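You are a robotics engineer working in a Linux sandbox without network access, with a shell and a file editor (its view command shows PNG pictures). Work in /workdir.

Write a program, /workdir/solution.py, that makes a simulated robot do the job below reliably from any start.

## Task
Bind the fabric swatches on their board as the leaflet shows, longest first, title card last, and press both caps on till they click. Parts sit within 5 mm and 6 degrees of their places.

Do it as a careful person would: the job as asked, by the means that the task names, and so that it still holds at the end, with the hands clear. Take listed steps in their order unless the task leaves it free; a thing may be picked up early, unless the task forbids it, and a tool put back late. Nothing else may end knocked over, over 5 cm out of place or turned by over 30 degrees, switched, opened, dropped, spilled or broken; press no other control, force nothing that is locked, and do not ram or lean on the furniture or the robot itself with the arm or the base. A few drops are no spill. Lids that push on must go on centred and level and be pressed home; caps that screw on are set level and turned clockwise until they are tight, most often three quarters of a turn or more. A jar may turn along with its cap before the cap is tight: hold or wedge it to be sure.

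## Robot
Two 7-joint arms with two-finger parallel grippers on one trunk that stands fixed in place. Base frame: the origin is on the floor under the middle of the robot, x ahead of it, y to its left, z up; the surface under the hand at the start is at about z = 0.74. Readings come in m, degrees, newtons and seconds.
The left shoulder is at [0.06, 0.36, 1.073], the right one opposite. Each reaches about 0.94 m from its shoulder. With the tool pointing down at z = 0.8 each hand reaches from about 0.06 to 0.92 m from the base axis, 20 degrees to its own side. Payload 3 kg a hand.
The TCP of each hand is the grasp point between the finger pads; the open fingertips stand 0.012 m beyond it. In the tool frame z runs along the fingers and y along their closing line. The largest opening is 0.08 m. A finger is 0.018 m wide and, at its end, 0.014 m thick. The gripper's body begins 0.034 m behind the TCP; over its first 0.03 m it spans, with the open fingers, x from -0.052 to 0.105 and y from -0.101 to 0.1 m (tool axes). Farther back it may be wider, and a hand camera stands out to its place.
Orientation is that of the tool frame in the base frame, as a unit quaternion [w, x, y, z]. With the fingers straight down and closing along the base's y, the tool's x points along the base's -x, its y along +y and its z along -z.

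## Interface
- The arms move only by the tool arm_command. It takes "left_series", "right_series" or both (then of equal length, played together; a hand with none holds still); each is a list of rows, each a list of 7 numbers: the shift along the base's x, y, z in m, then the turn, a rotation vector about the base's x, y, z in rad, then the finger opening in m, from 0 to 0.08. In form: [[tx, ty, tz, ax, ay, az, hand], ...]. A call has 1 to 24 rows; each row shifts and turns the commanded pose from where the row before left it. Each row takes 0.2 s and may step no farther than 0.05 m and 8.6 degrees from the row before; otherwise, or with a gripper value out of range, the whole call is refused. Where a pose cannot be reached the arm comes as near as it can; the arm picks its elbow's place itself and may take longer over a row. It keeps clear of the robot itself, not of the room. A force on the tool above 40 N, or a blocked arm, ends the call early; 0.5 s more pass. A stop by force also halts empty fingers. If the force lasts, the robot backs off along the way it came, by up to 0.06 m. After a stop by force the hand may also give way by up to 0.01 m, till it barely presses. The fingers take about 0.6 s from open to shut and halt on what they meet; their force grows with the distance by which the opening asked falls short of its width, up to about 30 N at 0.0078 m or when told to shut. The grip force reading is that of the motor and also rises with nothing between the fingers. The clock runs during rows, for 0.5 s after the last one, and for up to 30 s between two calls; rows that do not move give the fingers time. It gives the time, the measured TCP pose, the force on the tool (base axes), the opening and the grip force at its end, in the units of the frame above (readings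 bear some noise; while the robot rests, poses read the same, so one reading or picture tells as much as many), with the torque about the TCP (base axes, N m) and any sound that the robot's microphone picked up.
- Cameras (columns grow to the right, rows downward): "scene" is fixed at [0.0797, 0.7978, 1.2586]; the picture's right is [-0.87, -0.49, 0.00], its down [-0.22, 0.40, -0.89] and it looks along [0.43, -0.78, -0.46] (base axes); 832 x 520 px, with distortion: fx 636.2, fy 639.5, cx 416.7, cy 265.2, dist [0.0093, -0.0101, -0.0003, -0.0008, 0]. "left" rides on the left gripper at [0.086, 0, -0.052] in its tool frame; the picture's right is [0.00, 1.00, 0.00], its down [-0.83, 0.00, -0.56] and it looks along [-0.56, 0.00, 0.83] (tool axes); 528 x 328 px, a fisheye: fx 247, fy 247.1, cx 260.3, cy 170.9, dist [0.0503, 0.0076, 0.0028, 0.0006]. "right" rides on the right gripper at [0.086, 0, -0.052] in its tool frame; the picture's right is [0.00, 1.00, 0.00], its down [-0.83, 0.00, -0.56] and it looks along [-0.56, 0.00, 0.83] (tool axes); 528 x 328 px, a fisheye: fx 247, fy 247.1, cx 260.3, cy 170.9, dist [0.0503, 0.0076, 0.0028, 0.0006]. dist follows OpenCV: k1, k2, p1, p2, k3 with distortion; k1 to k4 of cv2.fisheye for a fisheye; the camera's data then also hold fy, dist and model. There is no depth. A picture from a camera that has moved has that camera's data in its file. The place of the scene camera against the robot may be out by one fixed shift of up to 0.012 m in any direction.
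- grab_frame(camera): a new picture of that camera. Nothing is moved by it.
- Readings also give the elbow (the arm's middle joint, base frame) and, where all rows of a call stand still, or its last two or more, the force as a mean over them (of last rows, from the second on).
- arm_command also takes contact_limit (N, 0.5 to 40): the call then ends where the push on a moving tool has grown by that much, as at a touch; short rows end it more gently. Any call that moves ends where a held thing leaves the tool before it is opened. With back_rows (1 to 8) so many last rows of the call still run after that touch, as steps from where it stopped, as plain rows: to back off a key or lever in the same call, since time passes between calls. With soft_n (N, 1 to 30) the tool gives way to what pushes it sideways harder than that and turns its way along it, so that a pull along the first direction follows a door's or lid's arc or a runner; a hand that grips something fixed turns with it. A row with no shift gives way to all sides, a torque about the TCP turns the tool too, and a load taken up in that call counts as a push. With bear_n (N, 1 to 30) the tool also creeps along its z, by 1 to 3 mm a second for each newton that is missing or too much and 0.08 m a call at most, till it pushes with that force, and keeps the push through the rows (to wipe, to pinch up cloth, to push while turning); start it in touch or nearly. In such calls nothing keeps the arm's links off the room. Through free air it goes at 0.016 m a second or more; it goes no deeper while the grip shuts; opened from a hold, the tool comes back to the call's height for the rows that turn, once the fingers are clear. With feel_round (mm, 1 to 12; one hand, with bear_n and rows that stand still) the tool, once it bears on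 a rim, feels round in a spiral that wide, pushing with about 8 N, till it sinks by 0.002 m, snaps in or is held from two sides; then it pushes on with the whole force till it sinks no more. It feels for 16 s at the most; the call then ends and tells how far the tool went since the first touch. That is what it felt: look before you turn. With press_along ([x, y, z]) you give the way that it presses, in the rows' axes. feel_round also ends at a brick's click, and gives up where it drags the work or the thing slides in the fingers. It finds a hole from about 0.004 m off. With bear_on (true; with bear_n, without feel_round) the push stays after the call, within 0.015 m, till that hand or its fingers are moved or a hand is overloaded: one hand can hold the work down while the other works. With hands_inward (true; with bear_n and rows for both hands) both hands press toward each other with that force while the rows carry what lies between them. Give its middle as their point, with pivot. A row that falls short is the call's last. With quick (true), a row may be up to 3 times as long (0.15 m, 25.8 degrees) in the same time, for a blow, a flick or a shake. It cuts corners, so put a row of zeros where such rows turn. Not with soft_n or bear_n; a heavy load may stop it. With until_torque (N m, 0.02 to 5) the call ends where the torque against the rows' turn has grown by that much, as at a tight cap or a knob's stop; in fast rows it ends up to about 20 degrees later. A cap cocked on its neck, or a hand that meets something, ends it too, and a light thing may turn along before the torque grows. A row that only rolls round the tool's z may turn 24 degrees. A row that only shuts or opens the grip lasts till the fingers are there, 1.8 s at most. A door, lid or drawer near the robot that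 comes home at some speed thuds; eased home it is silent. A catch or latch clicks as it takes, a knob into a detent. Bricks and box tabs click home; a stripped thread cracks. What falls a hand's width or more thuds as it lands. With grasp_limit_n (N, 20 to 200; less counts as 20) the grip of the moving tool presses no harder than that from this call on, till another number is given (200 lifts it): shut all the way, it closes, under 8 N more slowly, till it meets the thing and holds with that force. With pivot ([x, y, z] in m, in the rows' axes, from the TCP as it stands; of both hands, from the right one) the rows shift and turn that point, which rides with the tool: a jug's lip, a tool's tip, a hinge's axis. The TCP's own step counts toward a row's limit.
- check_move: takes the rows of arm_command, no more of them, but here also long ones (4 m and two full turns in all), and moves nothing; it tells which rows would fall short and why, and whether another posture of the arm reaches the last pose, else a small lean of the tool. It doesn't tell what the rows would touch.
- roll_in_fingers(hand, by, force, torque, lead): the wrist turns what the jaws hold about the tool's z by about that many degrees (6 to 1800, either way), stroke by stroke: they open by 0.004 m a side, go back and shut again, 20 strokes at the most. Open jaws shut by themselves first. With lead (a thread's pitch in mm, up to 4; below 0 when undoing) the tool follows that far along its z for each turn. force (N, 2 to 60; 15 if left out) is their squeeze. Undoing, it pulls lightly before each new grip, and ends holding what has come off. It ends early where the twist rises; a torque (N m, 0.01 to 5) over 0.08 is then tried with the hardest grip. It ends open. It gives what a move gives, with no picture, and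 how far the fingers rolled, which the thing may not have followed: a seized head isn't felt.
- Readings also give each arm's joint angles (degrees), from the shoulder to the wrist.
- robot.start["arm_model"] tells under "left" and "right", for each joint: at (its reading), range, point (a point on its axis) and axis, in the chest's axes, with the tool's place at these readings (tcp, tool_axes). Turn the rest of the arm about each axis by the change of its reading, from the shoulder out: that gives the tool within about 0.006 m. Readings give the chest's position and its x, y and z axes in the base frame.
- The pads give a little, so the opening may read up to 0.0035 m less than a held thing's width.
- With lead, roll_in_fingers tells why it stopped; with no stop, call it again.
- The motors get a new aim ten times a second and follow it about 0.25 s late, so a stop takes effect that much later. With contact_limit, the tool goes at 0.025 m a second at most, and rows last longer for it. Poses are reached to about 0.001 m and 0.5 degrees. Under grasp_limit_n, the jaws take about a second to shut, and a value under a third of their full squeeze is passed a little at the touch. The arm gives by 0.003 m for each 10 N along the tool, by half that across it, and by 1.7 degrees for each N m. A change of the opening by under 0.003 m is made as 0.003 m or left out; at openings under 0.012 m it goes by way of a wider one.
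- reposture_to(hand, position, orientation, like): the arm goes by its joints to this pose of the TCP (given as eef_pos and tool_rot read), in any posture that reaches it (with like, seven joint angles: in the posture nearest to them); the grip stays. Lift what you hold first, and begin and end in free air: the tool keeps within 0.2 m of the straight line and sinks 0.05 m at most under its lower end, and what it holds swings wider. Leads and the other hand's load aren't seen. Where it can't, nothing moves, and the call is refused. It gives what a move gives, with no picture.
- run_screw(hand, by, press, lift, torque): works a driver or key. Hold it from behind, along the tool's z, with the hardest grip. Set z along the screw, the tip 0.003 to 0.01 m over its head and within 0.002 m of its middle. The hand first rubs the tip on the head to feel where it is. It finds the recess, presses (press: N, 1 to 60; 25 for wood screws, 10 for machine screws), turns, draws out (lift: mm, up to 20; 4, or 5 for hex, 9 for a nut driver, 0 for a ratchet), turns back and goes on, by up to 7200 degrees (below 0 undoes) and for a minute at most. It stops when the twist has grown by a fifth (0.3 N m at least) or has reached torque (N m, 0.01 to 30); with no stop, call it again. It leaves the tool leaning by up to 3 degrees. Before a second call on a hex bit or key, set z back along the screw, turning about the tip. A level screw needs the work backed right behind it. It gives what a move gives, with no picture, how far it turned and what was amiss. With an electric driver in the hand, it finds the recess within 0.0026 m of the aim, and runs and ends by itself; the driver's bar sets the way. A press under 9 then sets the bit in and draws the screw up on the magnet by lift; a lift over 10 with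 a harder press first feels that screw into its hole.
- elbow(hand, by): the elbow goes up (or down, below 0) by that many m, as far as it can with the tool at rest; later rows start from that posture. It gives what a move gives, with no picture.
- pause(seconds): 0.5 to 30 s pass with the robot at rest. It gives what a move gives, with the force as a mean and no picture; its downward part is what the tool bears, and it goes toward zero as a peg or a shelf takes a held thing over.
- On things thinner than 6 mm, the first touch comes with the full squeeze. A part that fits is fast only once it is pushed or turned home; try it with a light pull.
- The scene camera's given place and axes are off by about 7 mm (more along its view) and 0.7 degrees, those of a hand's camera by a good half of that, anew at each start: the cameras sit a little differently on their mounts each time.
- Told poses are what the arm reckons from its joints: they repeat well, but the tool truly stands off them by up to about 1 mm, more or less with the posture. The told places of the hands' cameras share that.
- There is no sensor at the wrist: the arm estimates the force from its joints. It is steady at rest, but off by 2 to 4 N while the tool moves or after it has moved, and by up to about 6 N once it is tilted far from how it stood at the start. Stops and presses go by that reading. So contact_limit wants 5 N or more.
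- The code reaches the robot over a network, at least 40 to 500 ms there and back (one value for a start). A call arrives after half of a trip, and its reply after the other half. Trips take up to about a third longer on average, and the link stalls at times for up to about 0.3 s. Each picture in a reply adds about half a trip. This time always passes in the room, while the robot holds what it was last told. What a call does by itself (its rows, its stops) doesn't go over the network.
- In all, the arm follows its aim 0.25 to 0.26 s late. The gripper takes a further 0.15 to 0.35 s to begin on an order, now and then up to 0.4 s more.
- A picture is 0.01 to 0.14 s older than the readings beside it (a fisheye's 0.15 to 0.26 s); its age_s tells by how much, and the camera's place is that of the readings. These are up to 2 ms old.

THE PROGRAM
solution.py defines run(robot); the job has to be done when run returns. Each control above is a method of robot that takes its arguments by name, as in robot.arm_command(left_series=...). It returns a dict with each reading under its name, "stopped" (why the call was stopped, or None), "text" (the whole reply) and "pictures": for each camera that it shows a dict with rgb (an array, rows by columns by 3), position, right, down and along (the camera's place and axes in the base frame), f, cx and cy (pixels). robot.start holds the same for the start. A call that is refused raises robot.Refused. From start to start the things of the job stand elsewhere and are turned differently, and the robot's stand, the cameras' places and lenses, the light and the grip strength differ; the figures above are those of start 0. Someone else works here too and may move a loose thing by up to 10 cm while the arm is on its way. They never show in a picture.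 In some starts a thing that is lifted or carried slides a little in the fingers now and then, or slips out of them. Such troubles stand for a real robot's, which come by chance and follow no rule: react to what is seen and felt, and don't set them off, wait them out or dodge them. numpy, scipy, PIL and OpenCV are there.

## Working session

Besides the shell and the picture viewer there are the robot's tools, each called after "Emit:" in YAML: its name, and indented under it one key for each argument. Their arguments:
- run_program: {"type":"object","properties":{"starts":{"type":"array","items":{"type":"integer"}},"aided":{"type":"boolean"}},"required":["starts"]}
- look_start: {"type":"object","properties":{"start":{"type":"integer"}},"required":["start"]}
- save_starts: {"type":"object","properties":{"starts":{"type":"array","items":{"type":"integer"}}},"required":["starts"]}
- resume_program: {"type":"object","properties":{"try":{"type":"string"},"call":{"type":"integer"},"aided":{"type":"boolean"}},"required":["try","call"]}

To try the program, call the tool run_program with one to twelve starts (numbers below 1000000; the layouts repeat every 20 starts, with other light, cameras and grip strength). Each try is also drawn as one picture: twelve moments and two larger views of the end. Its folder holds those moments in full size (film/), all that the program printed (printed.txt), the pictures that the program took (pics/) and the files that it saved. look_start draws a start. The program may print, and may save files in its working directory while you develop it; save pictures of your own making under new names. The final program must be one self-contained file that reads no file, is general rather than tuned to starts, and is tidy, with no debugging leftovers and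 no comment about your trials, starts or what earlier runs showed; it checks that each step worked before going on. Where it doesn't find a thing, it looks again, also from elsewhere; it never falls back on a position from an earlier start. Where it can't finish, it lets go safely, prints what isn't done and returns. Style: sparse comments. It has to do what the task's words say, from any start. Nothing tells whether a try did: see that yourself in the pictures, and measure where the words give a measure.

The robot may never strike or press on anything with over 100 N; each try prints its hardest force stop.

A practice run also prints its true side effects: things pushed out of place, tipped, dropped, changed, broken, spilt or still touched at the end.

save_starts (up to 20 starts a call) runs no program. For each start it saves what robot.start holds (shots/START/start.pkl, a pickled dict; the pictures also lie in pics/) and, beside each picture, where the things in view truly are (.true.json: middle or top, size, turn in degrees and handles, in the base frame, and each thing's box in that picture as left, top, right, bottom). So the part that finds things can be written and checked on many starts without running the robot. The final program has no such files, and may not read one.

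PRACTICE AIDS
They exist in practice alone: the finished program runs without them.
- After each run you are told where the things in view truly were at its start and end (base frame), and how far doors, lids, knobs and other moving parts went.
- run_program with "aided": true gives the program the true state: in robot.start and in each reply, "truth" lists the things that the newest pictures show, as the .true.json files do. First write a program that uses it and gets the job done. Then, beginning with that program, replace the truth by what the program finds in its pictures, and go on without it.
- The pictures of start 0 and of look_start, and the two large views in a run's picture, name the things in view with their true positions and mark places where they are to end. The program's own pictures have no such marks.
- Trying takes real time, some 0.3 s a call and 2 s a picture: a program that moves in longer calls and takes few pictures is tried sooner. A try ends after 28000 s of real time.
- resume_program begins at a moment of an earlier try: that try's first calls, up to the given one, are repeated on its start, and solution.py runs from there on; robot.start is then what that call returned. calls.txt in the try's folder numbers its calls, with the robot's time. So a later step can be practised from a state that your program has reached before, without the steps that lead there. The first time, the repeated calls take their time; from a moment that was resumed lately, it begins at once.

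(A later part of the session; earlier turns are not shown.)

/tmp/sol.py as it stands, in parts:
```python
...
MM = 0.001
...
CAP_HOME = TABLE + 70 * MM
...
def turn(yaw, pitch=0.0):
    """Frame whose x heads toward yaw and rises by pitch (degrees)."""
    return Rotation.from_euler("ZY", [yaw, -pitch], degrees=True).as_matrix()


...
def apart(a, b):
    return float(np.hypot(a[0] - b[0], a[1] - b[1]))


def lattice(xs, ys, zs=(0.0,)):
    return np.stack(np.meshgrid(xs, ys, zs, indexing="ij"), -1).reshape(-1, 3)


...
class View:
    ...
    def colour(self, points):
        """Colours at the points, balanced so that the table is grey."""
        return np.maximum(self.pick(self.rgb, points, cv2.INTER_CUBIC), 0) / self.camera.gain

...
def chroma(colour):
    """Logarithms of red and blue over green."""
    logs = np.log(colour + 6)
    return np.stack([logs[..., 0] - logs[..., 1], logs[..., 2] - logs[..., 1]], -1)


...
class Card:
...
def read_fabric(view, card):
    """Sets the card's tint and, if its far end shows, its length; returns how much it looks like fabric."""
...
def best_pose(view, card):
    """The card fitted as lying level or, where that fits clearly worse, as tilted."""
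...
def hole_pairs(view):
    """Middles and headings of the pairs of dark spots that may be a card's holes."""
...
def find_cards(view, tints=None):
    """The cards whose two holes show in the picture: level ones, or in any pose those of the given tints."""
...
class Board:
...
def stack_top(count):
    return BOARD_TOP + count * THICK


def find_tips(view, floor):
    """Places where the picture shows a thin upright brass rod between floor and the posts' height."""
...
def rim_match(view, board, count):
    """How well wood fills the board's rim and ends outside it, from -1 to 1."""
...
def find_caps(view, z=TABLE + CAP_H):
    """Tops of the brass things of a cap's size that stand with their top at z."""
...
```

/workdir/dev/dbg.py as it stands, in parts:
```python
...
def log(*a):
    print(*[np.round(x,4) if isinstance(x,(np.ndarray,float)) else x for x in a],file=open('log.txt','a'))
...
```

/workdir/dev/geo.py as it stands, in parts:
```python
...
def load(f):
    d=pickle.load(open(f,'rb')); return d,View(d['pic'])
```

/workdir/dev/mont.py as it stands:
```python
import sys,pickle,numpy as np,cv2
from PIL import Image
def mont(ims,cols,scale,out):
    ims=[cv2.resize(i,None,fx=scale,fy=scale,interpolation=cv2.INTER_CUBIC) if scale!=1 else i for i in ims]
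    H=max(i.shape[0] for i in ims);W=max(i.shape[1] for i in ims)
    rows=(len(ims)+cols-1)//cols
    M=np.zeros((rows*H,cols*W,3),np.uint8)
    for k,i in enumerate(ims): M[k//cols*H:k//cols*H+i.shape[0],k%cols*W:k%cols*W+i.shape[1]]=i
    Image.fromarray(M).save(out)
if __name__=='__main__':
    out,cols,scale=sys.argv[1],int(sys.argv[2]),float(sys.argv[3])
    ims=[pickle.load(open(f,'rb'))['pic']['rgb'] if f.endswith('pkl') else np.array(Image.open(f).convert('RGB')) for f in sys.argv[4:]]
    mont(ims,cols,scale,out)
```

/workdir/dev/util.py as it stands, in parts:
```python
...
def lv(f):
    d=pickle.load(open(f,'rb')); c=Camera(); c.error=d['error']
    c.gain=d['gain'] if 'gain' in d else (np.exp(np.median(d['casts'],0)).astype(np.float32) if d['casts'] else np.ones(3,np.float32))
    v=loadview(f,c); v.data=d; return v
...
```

View /tmp/m.png

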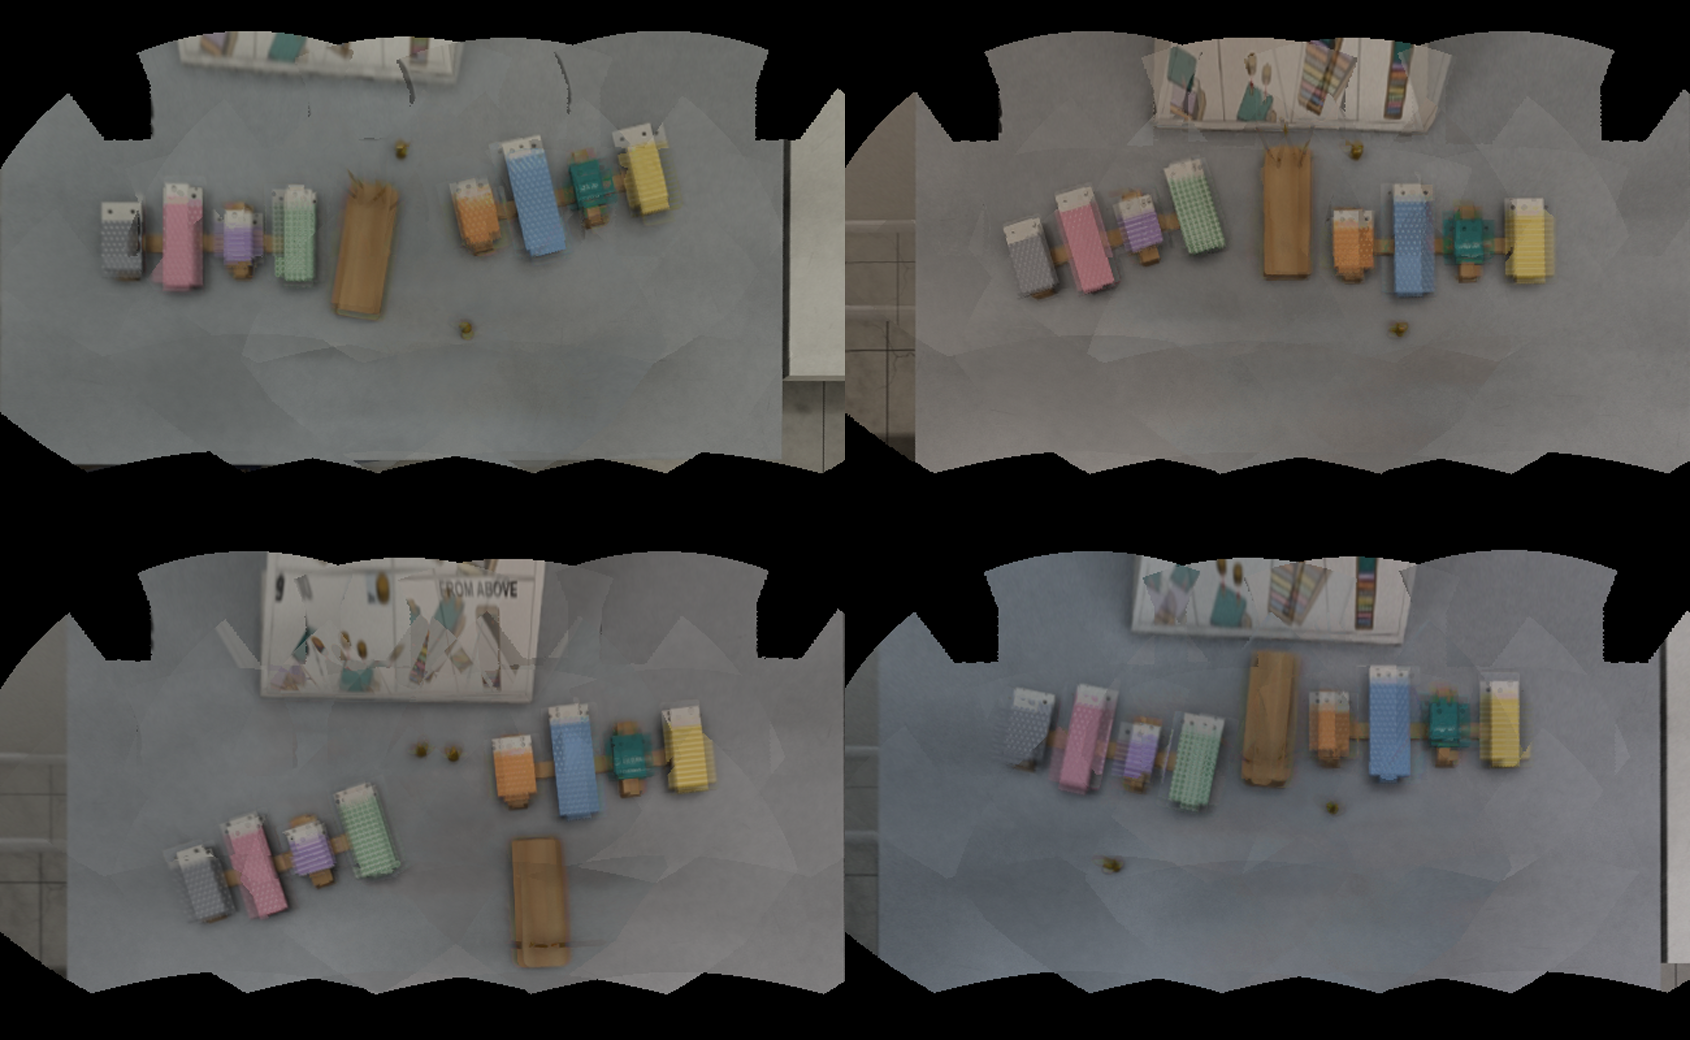

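```bash
cd /workdir; grep -B14 -A3 "look v032" runs/016_start10/log.txt | grep -v PARK| sed 's/ T \[[^]]*\]//' | cut -c1-170; grep -B3 "look v03[2]" runs/015_start4/log.txt | cut -c1-150; grep "PLAN_CARD (2" runs/015_start4/log.txt | head -2
cat > /tmp/a.py <<'E'
import sys,re; sys.path.insert(0,'/workdir/dev')
from util import *
np.set_printoptions(precision=1,suppress=True)
for f in ['016_start1/v078.pkl','015_start7/v089.pkl']:
    v=lv('runs/'+f)
    tips=find_tips(v,stack_top(8)); caps=find_caps(v,CAP_HOME); caps2=find_caps(v,CAP_HOME-0.002)
    print([(t*1000,s) for t,s in tips],[c*1000 for c in caps],[c*1000 for c in caps2])
    for c in caps+caps2:
        for t,s in tips:
            b=Board(c,t,1); print(apart(c,t)*1000,rim_match(v,b,8))
T=[np.array(t) for t in [(-.2,.17),(.37,.06),(-.11,-.15),(.13,-.57),(.01,.01),(.36,-.45),(.15,.23),(-.42,0)]]
v=lv('runs/015_start4/v031.pkl'); print(v.tcp,[(c.place*1000,c.tint) for c in find_cards(v,T)],[(m*1000,a) for m,a in hole_pairs(v)])
mont([v.rgb.astype(np.uint8)],1,1.2,'/tmp/m.png')
E
python3 /tmp/a.py
```

```text
  play l 3 {} -> [0.7205, -0.0422, 0.8301] hd -7.6 F [0.0, 0.1, 0.6] op 0.0684 0.1 t 149.2    [16, 53, 20, 82, -42, 34, -129]
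  look v029.pkl
  board ([755.3, -46.3, 802.0], -7.7, 32.4, 0.9)
CARD_IS_HOME True
PLAN_CARD (2, 'left', ('pos', [-35.0, 0.0, 2.0], 'lean 34.0', 'roll -0.0', 'yaw 0.0'), 0.072, [793.7, 57.8, 756.0], -5.5, 0.0)
  play l 9 {} -> [0.7593, 0.0612, 0.8306] hd -5.7 F [0.1, -0.4, 0.7] op 0.0724 0.1 t 153.1    [18, 48, 3, 92, -56, 11, -114]
  look v030.pkl
  play l 3 {'contact_limit': 9} -> [0.7584, 0.0621, 0.7857] hd -5.7 F [-0.2, -0.4, 1.4] op 0.0724 0.0 t 157.0    [20, 53, -1, 89, -59, 9, -110]
  look v031.pkl
  play l 2 {'contact_limit': 9} -> [0.7578, 0.0623, 0.7569] hd -6.1 F [1.1, 1.0, 1.1] op 0.0724 0.1 t 160.1    [22, 57, -3, 86, -60, 6, -107]
  play l 4 {'grasp_limit_n': 20} -> [0.758, 0.0624, 0.7572] hd -6.1 F [1.0, 1.1, 1.2] op 0.0554 18.9 t 162.7    [22, 57, -3, 86, -60, 6, -107]
  play l 4 {} -> [0.7579, 0.0627, 0.8402] hd -6.0 F [-0.3, -1.0, -1.1] op 0.05 0.0 t 164.6 stopped in row 4 (left hand): the held thing left the tool; the commanded pose 
PICK_CARD True
  look v032.pkl
REGARD None
THREAD_CARD False
  play l 4 {} -> [0.758, 0.0626, 0.8404] hd -6.0 F [-0.3, -1.0, -1.1] op 0.0724 0.1 t 167.8    [16, 46, 4, 94, -56, 12, -115]
  look v031.pkl
PARK ('right', {}, [-35, 9, 27, 135, -11, 34, -146])
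  play l 31 {} -> [0.7208, 0.2025, 0.9003] hd 180.0 F [0.3, -0.8, 0.2] T [0.13, 0.12, 0.01] op 0.0724 0.0 t 135.9    [10, 34, 4, 96, -2, 50, 15]
  look v032.pkl
PLAN_CARD (2, 'left', ('pos', [-35.0, 0.0, 2.0], 'lean 20.0', 'roll -0.0', 'yaw 0.0'), 0.072, [777.6, 203.7, 756.0], 5.5, 0.0)
PLAN_CARD (2, 'left', ('pos', [-35.0, 0.0, 2.0], 'lean 20.0', 'roll -0.0', 'yaw 0.0'), 0.072, [777.2, 203.1, 756.0], 5.4, 0.0)
[(array([746.8, -16.1, 802. ]), 1.379686713218689), (array([839.6,   0.1, 802. ]), 0.7534054517745972), (array([748.7, -14. , 802. ]), 0.31310561299324036), (array([ 868.3, -109.5,  802. ]), 0.30937686562538147), (array([740. ,   9.9, 802. ]), 0.25686824321746826), (array([740.1,  20.3, 802. ]), 0.25228142738342285), (array([ 857.2, -156.4,  802. ]), 0.25005364418029785), (array([830.9, -43.2, 802. ]), 0.24545732140541077), (array([829.1, -52.9, 802. ]), 0.20370924472808838)] [array([742.8,  14.2, 810. ])] [array([746.3,  15.6, 808. ])]
30.605629688626024 0.08571428571428572
97.88861896965967 -0.6666666666666666
28.871719688916315 0.4
176.3003061076445 -0.8260869565217391
5.131349881722582 -0.42857142857142855
6.619267891729267 0.0
205.41351945334367 -0.8095238095238095
105.13647239031074 -0.6363636363636364
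109.3614268871421 -0.6551724137931034
31.741945848514376 0.8285714285714286
94.58587001318587 -0.625
29.743827346358234 0.35294117647058826
174.78078829835064 -0.8095238095238095
8.530363040455525 -0.5428571428571428
7.804556620439289 -0.23076923076923078
204.62532051495853 -0.8095238095238095
102.96360166581967 -0.6666666666666666
107.45806069851197 -0.6551724137931034
[(array([697.5,  49.4, 802. ]), 1.3569601774215698), (array([699.1,  52.1, 802. ]), 0.37860700488090515), (array([776.4, -22.3, 802. ]), 0.35695984959602356), (array([808.6, -66.8, 802. ]), 0.34463438391685486), (array([787.3,  72.6, 802. ]), 0.33137592673301697), (array([812.8,   5.7, 802. ]), 0.3266800045967102), (array([692.6,  85.5, 802. ]), 0.32081401348114014), (array([784.1, -32.4, 802. ]), 0.31722620129585266), (array([690.5,  78.6, 802. ]), 0.31513339281082153), (array([682.5,  98.8, 802. ]), 0.2936938405036926), (array([775.4, -31.3, 802. ]), 0.2630355656147003), (array([693.9,  74.1, 802. ]), 0.26138389110565186)] [array([696.1,  79.7, 810. ])] [array([698.8,  81.1, 808. ])]
30.321004379139254 0.08571428571428572
27.765003671970575 0.14285714285714285
129.86380942913263 -0.7714285714285715
184.72350043791462 -0.8181818181818182
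91.48967116683345 -0.6
138.25545571625042 -0.41935483870967744
6.75842587899267 0.0
142.52615964754156 -0.6875
5.633002050399356 -0.3793103448275862
23.435782146713386 0.0
136.44286267129365 -0.6571428571428571
5.978317799110547 -0.3142857142857143
31.744027793648254 0.8857142857142857
29.03306931271841 0.6571428571428571
129.32203781734844 -0.7142857142857143
184.20790160172945 -0.8
88.8759406614332 -0.4666666666666667
136.7268533792855 -0.3076923076923077
7.577929111248997 -0.07692307692307693
141.98528458402987 -0.7714285714285715
8.649018269074688 -0.5294117647058824
24.05554864745401 -0.2857142857142857
136.04257326747305 -0.7142857142857143
8.554679229226057 -0.02857142857142857
[0.7 0.2 0.8] [(array([739.3, 287.5, 755.8]), array([0.2, 0.2], dtype=float32))] [(array([739.6, 287.6, 756. ]), np.float64(95.71059313749964)), (array([782.8, 227.1, 810.9]), np.float64(-56.3099324740202)), (array([778. , 203.2, 756. ]), np.float64(95.85601358542897)), (array([765.5, 263.2, 787. ]), np.float64(-59.743562836470744)), (array([781.9, 230.4, 794.5]), np.float64(109.0256060375687)), (array([743.7, 306.7, 770.6]), np.float64(102.52880770915142))]
```

View /tmp/m.png

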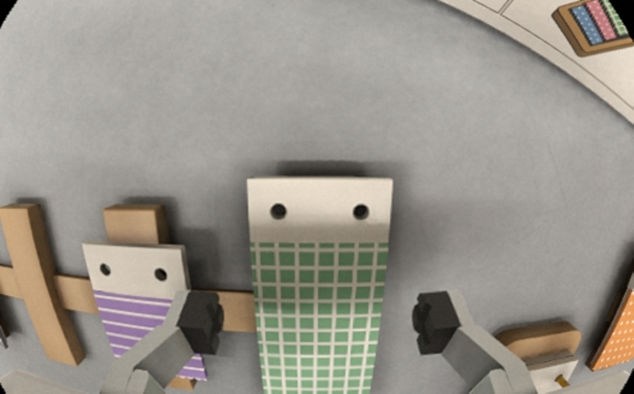

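```bash
cd /workdir; cat > /tmp/a.py <<'E'
import sys,re; sys.path.insert(0,'/workdir/dev')
from util import *
v=lv('runs/015_start4/v031.pkl')
plain = lattice(np.array([-9, -6.5, 6.5, 9]) * MM, np.linspace(-23, 23, 12) * MM)
m=np.array([0.778,0.2032,0.756]); h=v.colour(m+plain@turn(5.8).T); print(np.log(h[:,1]+10).std(),chroma(h).std(0),chroma(h.mean(0)))
for y in (5.8,185.8):
    c=best_pose(v,Card(m,turn(y))); print(c.support,c.tilt,read_fabric(v,c),c.tint)
d=pickle.load(open('shots/0/start.pkl','rb')); print(d['arm_model']['left']['range'])
E
python3 /tmp/a.py
```

```text
0.21525413 [0.00990934 0.0218497 ] [ 0.04612923 -0.07234621]
0.9676767676767678 0.0 1.0 [-0.10450846 -0.195425  ]
0.8864774624373957 8.537736462515939e-07 0.0 [ 0.00055097 -0.005524  ]
[[-164.0, 164.0], [-99.0, 99.0], [-164.0, 164.0], [6.0, 174.0], [-164.0, 164.0], [-33.0, 179.0], [-209.0, 119.0]]
```

```bash
cd /workdir; ls dev keep keep/v1; cat dev/mk.sh; cat dev/p1_head.py dev/p2_view.py dev/p3_cards.py
```

```text
dev:
base.py
dbg.py
geo.py
mk.sh
mont.py
p1_head.py
p2_view.py
p3_cards.py
p4_brass.py
p6_hand.py
p7_job.py
rep.py
util.py
x1.py
x2.py
x3.py
x4.py
x5.py
x6.py

keep:
v1

keep/v1:
p1_head.py
p2_view.py
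p3_cards.py
p4_brass.py
p6_hand.py
p7_job.py
#!/bin/bash
# mk.sh extra files...: builds solution.py from the parts plus extras
cd /workdir/dev; cat p[0-9]_*.py "$@" > ../solution.py
"""Binds the fabric swatches on their board, longest first, title card last, and presses both caps on."""
import cv2
import numpy as np
from scipy.optimize import least_squares, linear_sum_assignment
from scipy.spatial.transform import Rotation

MM = 0.001
UP = np.array([0.0, 0.0, 1.0])
TABLE = 0.74

# A card's frame lies on its top face midway between the holes, with x toward the punched end.
LENGTHS = np.array([168, 153, 138, 123, 108, 93, 78, 63]) * MM
TITLE = len(LENGTHS) - 1
WIDTH, THICK, HOLE_R, HOLE_GAP, MARGIN = 56 * MM, 5 * MM, 3.25 * MM, 32 * MM, 13 * MM
ON_REST, SPINE_TOP = TABLE + 16 * MM, TABLE + 5 * MM
HOLES = np.array([[0, HOLE_GAP / 2, 0], [0, -HOLE_GAP / 2, 0]])

# The board's frame lies midway between the posts, with x toward the near end.
BOARD_L, BOARD_W, BOARD_END = 195 * MM, 72 * MM, 30 * MM
BOARD_TOP, POST_TOP, POST_R = TABLE + 12 * MM, TABLE + 62 * MM, 2.25 * MM
CAP_R, CAP_H = 8.3 * MM, 16 * MM

CAP_HOME = TABLE + 70 * MM
CARRY = TABLE + 0.1
WOOD = np.array([0.27, -0.45])

# Round things as circles of (depth under their top, radius).
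POST_TIP = [(0.0, 1.3 * MM), (3 * MM, POST_R)]
CAP_SHAPE = [(0.0, 2 * MM), (1 * MM, 5.5 * MM), (3 * MM, CAP_R), (CAP_H, CAP_R)]


def turn(yaw, pitch=0.0):
    """Frame whose x heads toward yaw and rises by pitch (degrees)."""
    return Rotation.from_euler("ZY", [yaw, -pitch], degrees=True).as_matrix()


def heading(axis):
    return np.degrees(np.arctan2(axis[1], axis[0]))


def wrap(angle):
    return (angle + 180) % 360 - 180


def spin(vector):
    return Rotation.from_rotvec(vector).as_matrix()


def at_height(p, z):
    return np.array([p[0], p[1], z])


def apart(a, b):
    return float(np.hypot(a[0] - b[0], a[1] - b[1]))


def lattice(xs, ys, zs=(0.0,)):
    return np.stack(np.meshgrid(xs, ys, zs, indexing="ij"), -1).reshape(-1, 3)


def ramp(x, low, high):
    return np.clip((x - low) / (high - low), 0, 1)


# ---------------------------------------------------------------- pictures

class Camera:
    """What has been learnt of one hand camera: its mounting error and its colour cast."""

    def __init__(self):
        self.error = np.zeros(6)
        self.gain = np.ones(3, np.float32)
        self.casts = []
        self.sightings = []

    def learn_cast(self, view):
        points = lattice(np.arange(0.36, 0.76, 0.01), np.arange(-0.45, 0.55, 0.01), [TABLE])
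        raw = view.pick(view.rgb, points[view.sees(points)])
        raw = raw[(raw.min(1) > 25) & (raw.max(1) < 250)]
        if len(raw) < 200:
            return
        chroma = np.log(raw / raw[:, 1:2])
        mode = np.median(chroma, 0)
        for radius in (0.15, 0.08, 0.05):
            near = np.linalg.norm(chroma - mode, axis=1) < radius
            if near.any():
                mode = chroma[near].mean(0)
        self.casts.append(mode)
        self.gain = np.exp(np.median(self.casts, 0)).astype(np.float32)

    def calibrate(self):
        """Fits the mounting error to the holes of cards that were seen on their rests from several places."""
        def misses(error):
            self.error = error
            out = [error[:3] / np.radians(0.4), error[3:] / (4 * MM)]
            for group in self.sightings:
                seen = np.array([view.hit(pixels, ON_REST)[:, :2] for view, pixels, _ in group])
                sigma = np.array([s for _, _, s in group])
                loose = np.hypot(sigma, 0.25 * MM)
                middles, gaps = seen.mean(1), seen[:, 0] - seen[:, 1]
                gap = np.average(gaps, 0, sigma ** -2)
                out.append(((middles - np.average(middles, 0, loose ** -2)) / loose[:, None]).ravel())
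                out.append(((gaps - gap * HOLE_GAP / np.linalg.norm(gap)) / sigma[:, None]).ravel())
            return np.concatenate(out)

        error = self.error
        for scale in (30, 8, 3, 2, 2):
            miss = misses(error)
            slope = np.array([misses(error + step) - miss for step in 1e-5 * np.eye(6)]).T / 1e-5
            weight = 1 / np.sqrt(1 + (miss / scale) ** 2)
            weight[:6] = 1
            error = error - np.linalg.lstsq(slope * weight[:, None], miss * weight, rcond=None)[0]
        self.error = error
        places = [np.array([view.hit(pixels, ON_REST).mean(0) for view, pixels, _ in group]) for group in self.sightings]
        return float(np.percentile(np.concatenate([np.linalg.norm(p - p.mean(0), axis=1) for p in places]), 90))


class View:
    """A hand camera's picture, with the pose of the hand that took it."""

    def __init__(self, picture, camera, tcp, axes, opening):
        self.camera, self.tcp, self.axes = camera, tcp, axes
        self.rgb = np.asarray(picture["rgb"], np.float32)
        self.told_place = np.array(picture["position"], float)
        self.told_axes = Rotation.from_matrix(np.array([picture[k] for k in ("right", "down", "along")]).T).as_matrix()
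        self.focal = np.array([picture["f"], picture["fy"]])
        self.middle = np.array([picture["cx"], picture["cy"]])
        self.lens = np.array(picture["dist"], float)
        self.clear = self._clear_part(opening)

    @property
    def place(self):
        return self.told_place + self.told_axes @ self.camera.error[3:]

    @property
    def frame(self):
        return self.told_axes @ spin(self.camera.error[:3])

    def _stretch(self, angle):
        return 1 + sum(k * angle ** (2 * i + 2) for i, k in enumerate(self.lens))

    def project(self, points):
        q = (points - self.place) @ self.frame
        off = np.hypot(q[..., 0], q[..., 1]) + 1e-12
        angle = np.arctan2(off, q[..., 2])
        return q[..., :2] * (angle * self._stretch(angle) / off)[..., None] * self.focal + self.middle

    def hit(self, pixels, z):
        """Where the pixels' rays meet the level plane at z."""
        m = (pixels - self.middle) / self.focal
        angle = off = np.linalg.norm(m, axis=-1, keepdims=True) + 1e-12
        for _ in range(8):
            angle = off / self._stretch(angle)
        ray = np.concatenate([m * np.sin(angle) / off, np.cos(angle)], -1) @ self.frame.T
        return self.place + ray * (z - self.place[2]) / ray[..., 2:]

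    def _clear_part(self, opening):
        rows, cols = np.indices(self.rgb.shape[:2])
        clear = (np.hypot(cols - self.middle[0], rows - self.middle[1]) < 1.1 * self.focal[0]).astype(np.uint8)
        clear[:2] = clear[-2:] = clear[:, :2] = clear[:, -2:] = 0
        for side in (-1, 1):
            pad = lattice([-0.011, 0.011], side * (opening / 2 + np.array([-0.001, 0.017])), [-0.011, 0.012])
            root = lattice([-0.013, 0.013], side * (opening / 2 + np.array([0.008, 0.03])), [-0.04, -0.022])
            heel = lattice([-0.02, 0.023], side * np.array([0.045, 0.105]), [-0.06, -0.035])
            for part in (pad, np.vstack([root, pad[(pad[:, 2] < 0) & (abs(pad[:, 1]) > opening / 2)]]), heel):
                self.hide(self.tcp + part @ self.axes.T, clear)
        return clear

    def hide(self, corners, clear=None):
        outline = cv2.convexHull(np.round(self.project(corners)).astype(np.int32))
        cv2.fillConvexPoly(self.clear if clear is None else clear, outline, 0)

    def pick(self, image, points, how=cv2.INTER_LINEAR):
        pixels = self.project(points).astype(np.float32).reshape(-1, 2)
        count = len(pixels)
        grid = np.resize(pixels, (count // 512 + 1, 512, 2))
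        values = cv2.remap(image, grid, None, how, borderMode=cv2.BORDER_CONSTANT)
        return values.reshape(-1, *image.shape[2:])[:count].reshape(points.shape[:-1] + image.shape[2:])

    def sees(self, points):
        return self.pick(self.clear, points, cv2.INTER_NEAREST) > 0

    def colour(self, points):
        """Colours at the points, balanced so that the table is grey."""
        return np.maximum(self.pick(self.rgb, points, cv2.INTER_CUBIC), 0) / self.camera.gain

    def yellowness(self):
        return -chroma(cv2.GaussianBlur(self.rgb, (0, 0), 0.7) / self.camera.gain)[..., 1]

    def grain(self, points):
        """Size of a pixel on a level surface at the points."""
        reach = np.linalg.norm(points - self.place, axis=-1)
        return reach / self.focal[0] * np.sqrt(reach / np.maximum(self.place[2] - points[..., 2], MM))


def chroma(colour):
    """Logarithms of red and blue over green."""
    logs = np.log(colour + 6)
    return np.stack([logs[..., 0] - logs[..., 1], logs[..., 2] - logs[..., 1]], -1)


def level_grid(centre, half_x, half_y, step, z):
    xs, ys = centre[0] + np.arange(-half_x, half_x, step), centre[1] + np.arange(-half_y, half_y, step)
    return lattice(xs, ys, [z]).reshape(len(xs), len(ys), 3)


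def peaks(score, floor, spacing):
    top = cv2.dilate(score, np.ones((spacing, spacing), np.uint8))
    found = np.argwhere((score >= top) & (score > floor))
    return sorted(map(tuple, found), key=lambda at: -score[at])


def ring(radius):
    half = int(np.ceil(radius)) + 1
    rows, cols = np.indices((2 * half + 1, 2 * half + 1)) - half
    return (abs(np.hypot(rows, cols) - radius) < 0.6).astype(np.uint8)


def best_step(strength, offsets):
    """Place and height of the peak of each row, preferring those near offset 0."""
    at = np.argmax((strength * np.exp(-0.8 * (offsets / offsets[-1]) ** 2))[:, 1:-1], 1) + 1
    rows = np.arange(len(at))
    for _ in range(3):
        at = np.clip(at + np.argmax([strength[rows, at + k] for k in (-1, 0, 1)], 0) - 1, 1, len(offsets) - 2)
    a, b, c = (strength[rows, at + k] for k in (-1, 0, 1))
    shift = np.clip(0.5 * (a - c) / np.minimum(a - 2 * b + c, -1e-9), -1, 1)
    return offsets[at] + shift * (offsets[1] - offsets[0]), np.where((b >= a) & (b >= c), b, 0)


# ---------------------------------------------------------------- cards

class Card:
    def __init__(self, place, axes, length=None, title=False):
        self.place, self.axes, self.length, self.title = place, axes, length, title
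        self.tint = np.zeros(2)
        self.support = 0.0
        self.grain = MM

    @property
    def yaw(self):
        return heading(self.axes[:, 0])

    @property
    def tilt(self):
        return np.degrees(np.arccos(np.clip(self.axes[2, 2], -1, 1)))

    def points(self, local):
        return self.place + np.asarray(local) @ self.axes.T

    def corners(self, margin=0.0):
        ends = [MARGIN - (self.length or LENGTHS[-1]) - margin, MARGIN + margin]
        return self.points(lattice(ends, [-WIDTH / 2 - margin, WIDTH / 2 + margin], [-THICK, 0]))

    def moved(self, place, axes):
        return Card(place, axes, self.length, self.title)


def card_edges(length, title):
    """Points on a card's edges, their normals, their weights and whether they lie on its outline."""
    rows = []
    for angle in np.arange(0, 2 * np.pi, np.pi / 8):
        normal = np.array([np.cos(angle), np.sin(angle), 0])
        rows += [(hole + HOLE_R * normal, normal, 1.0, False) for hole in HOLES]
    for y in np.linspace(-24, 24, 13) * MM:
        rows.append(([MARGIN, y, 0], [1, 0, 0], 0.8, True))
        if not title:
            rows.append(([-MARGIN, y, 0], [1, 0, 0], 0.3, False))
    for x in np.arange(10 * MM, MARGIN - length + 5 * MM, -4 * MM):
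        rows += [([x, s * WIDTH / 2, 0], [0, s, 0], 0.6 if x > -MARGIN else 0.4, True) for s in (-1, 1)]
    return [np.array(column) for column in zip(*rows)]


def fit_card(view, card, level=True, windows=(2.5, 1.5, 1.0)):
    """Moves the card onto its edges in the picture; a level card keeps its tilt."""
    local, normals, weights, outline = card_edges(min(card.length or LENGTHS[-1], 0.11), card.title)
    along = np.cross(normals, UP)
    free = [0, 1, 2, 5] if level else list(range(6))
    first = card.place, card.axes
    for window in windows:
        grain = float(view.grain(card.place))
        half = max(window * MM, 2 * grain)
        offsets = np.linspace(-half, half, 21)
        spread = np.where(np.arange(len(local)) < 32, 0.3, 1.3)[:, None] * np.linspace(-1, 1, 3) * MM
        probes = (local[:, None, None] + offsets[None, :, None, None] * normals[:, None, None]
                  + spread[:, None, :, None] * along[:, None, None])
        step = 0.6 * grain * normals[:, None, None]
        ahead, behind = (view.colour(card.points(probes + s * step)).mean(2) for s in (1, -1))
        bright = np.maximum(ahead, behind).max((1, 2))[:, None] + 15
        shift, strength = best_step(np.linalg.norm(ahead - behind, axis=2) / bright, offsets)

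        eye = (view.place - card.place) @ card.axes - local
        facing = np.sum(eye * normals, 1)
        usable = view.sees(card.points(probes[:, ::10, 1])).all(1) & ~(outline & (facing * THICK > 0.5 * MM * eye[:, 2]))
        weight = weights * usable * ramp(strength, 0.03, 0.12)
        # An edge point fixes the card only across the plane through the edge and the camera.
        across = normals - np.outer(facing / eye[:, 2], UP)
        jacobian = np.hstack([across, np.cross(local, across)])[:, free]
        drift = np.r_[(card.place - first[0]) @ card.axes, Rotation.from_matrix(first[1].T @ card.axes).as_rotvec()][free]
        prior = np.diag(0.3 * grain / np.array([0.01, 0.01, 0.01, 0.1, 0.2, 0.2])[free])
        x, miss = np.zeros(len(free)), shift
        for scale in np.geomspace(half, 0.5 * grain, 6):
            w = weight / np.sqrt(1 + (miss / scale) ** 2)
            x = np.linalg.lstsq(np.vstack([jacobian * w[:, None], prior]), np.r_[shift * w, -prior @ drift], rcond=None)[0]
            miss = shift - jacobian @ x
        move = np.zeros(6)
        move[free] = x
        card.place, card.axes = card.points(move[:3]), card.axes @ spin(move[3:])
    good = (strength > 0.05) & (abs(miss) < max(0.45 * MM, 0.9 * grain))
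    card.support = float(np.sum(good * usable * weights) / max(np.sum(usable * weights), 35))
    card.grain = grain
    return card


def fabric_profile(view, card):
    """Chroma, pattern strength and visibility of the strip behind the card's header, by millimetres from its end."""
    xs = MARGIN - np.arange(-4, 200) * MM
    points = card.points(lattice(xs, np.arange(-25, 26) * MM)).reshape(len(xs), 51, 3)
    colour, seen = view.colour(points), view.sees(points)
    light = np.log(colour.mean(2) + 10)
    spots = cv2.morphologyEx(cv2.GaussianBlur(light, (0, 0), 0.8), cv2.MORPH_TOPHAT, np.ones((5, 5), np.uint8))
    lanes = [np.s_[:, 1:10], np.s_[:, 41:50]]
    pattern = np.stack([spots[lane].max(1) for lane in lanes], 1)
    pattern = cv2.morphologyEx(pattern, cv2.MORPH_CLOSE, np.ones((9, 1), np.uint8))
    tint = np.stack([chroma(colour[lane].mean(1)) for lane in lanes], 1)
    visible = np.stack([seen[lane].all(1) for lane in lanes], 1)
    return tint[4:], pattern[4:], visible[4:]


def read_fabric(view, card):
    """Sets the card's tint and, if its far end shows, its length; returns how much it looks like fabric."""
    tint, pattern, visible = fabric_profile(view, card)
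    near = visible[30:58]
    if near.sum() < 16:
        return 0.0
    card.tint, usual = tint[30:58][near].mean(0), np.median(pattern[30:58][near])
    tint = cv2.blur(tint, (1, 7))
    off = np.linalg.norm(tint - card.tint, axis=2)
    vivid = np.linalg.norm(card.tint)
    like = 1 - ramp(off, 0.03 + 0.3 * vivid, 0.05 + 0.6 * vivid)
    if vivid < 0.15:
        like = np.minimum(like, ramp(pattern / usual, 0.35, 0.65))
    votes = ((2 * like - 1) * visible).sum(1)
    end = 55 + int(np.argmax(np.cumsum(votes[55:185])))
    card.length = (end + (5 if vivid < 0.15 else 1)) * MM if visible[end - 4:end + 10].any(1).all() else None
    woody = np.linalg.norm(card.tint - WOOD) < 0.16
    return float(np.mean(like[30:58][near]) * max(ramp(usual, 0.03, 0.1), ramp(vivid, 0.1, 0.4) * (0.5 if woody else 1)))


def is_title(colour):
    return chroma(colour)[0] < -0.3


def best_pose(view, card):
    """The card fitted as lying level or, where that fits clearly worse, as tilted."""
    level = fit_card(view, card.moved(card.place, card.axes))
    if level.support > 0.93 or level.grain > 1.3 * MM:
        return level
    guesses = [card.moved(card.place, card.axes @ spin(np.radians([roll, pitch, 0])))
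               for roll, pitch in ((0, 0), (0, 12), (0, -12), (0, 26), (0, -26), (16, 0), (-16, 0), (16, 16), (-16, 16))]
    free = max((fit_card(view, guess, False, (3.5, 2.0, 1.0)) for guess in guesses), key=lambda fit: fit.support)
    return free if free.tilt > 3 and free.support > level.support + 0.08 else level


def hole_pairs(view):
    """Middles and headings of the pairs of dark spots that may be a card's holes."""
    step, height = 0.8 * MM, view.place[2] - ON_REST
    grid = level_grid(view.place, min(0.3, 1.5 * height), min(0.32, 1.7 * height), step, ON_REST)
    light = cv2.GaussianBlur(np.log(view.colour(grid)[..., 1] + 10), (0, 0), 1.0)
    usable = cv2.erode((view.sees(grid) & (view.grain(grid) < 2.1 * MM)).astype(np.uint8), ring(7))
    score = (cv2.erode(light, ring(5.8 * MM / step)) - cv2.GaussianBlur(light, (0, 0), 1.3)) * usable
    holes = [grid[at] for at in peaks(score, 0.12, 9)[:80]]
    for i, a in enumerate(holes):
        for b in holes[:i]:
            scale = HOLE_GAP / max(apart(a, b), MM)
            if 1 - 0.055 / height < scale < 1.06 + 0.012 / height:
                middle = (a + b) / 2
                yield view.place + (middle - view.place) * (scale if abs(scale - 1) > 0.04 else 1), heading(a - b)


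def find_cards(view, tints=None):
    """The cards whose two holes show in the picture: level ones, or in any pose those of the given tints."""
    plain = lattice(np.array([-9, -6.5, 6.5, 9]) * MM, np.linspace(-23, 23, 12) * MM)
    cards = []
    for middle, across in hole_pairs(view):
        header = view.colour(middle + plain @ turn(across + 90).T)
        if np.log(header[:, 1] + 10).std() > 0.2 or chroma(header).std(0).max() > 0.07:
            continue
        title = is_title(header.mean(0))
        if not title and np.linalg.norm(chroma(header.mean(0))) > 0.22:
            continue
        options, scores = [], []
        for side in (90, -90):
            card = (fit_card if tints is None else best_pose)(view, Card(middle, turn(across + side), title=title))
            score = read_fabric(view, card) * card.support
            if title:
                score *= card.tint[0] < -0.3
            elif tints is not None:
                score *= 1 - ramp(min(np.linalg.norm(card.tint - tint) for tint in tints), 0.09, 0.16)
            options.append(card)
            scores.append(score)
        card = options[int(np.argmax(scores))]
        if card.support > 0.5 and max(scores) > 0.3 and min(scores) < 0.8 * max(scores):
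            cards.append(card)
    return cards
```

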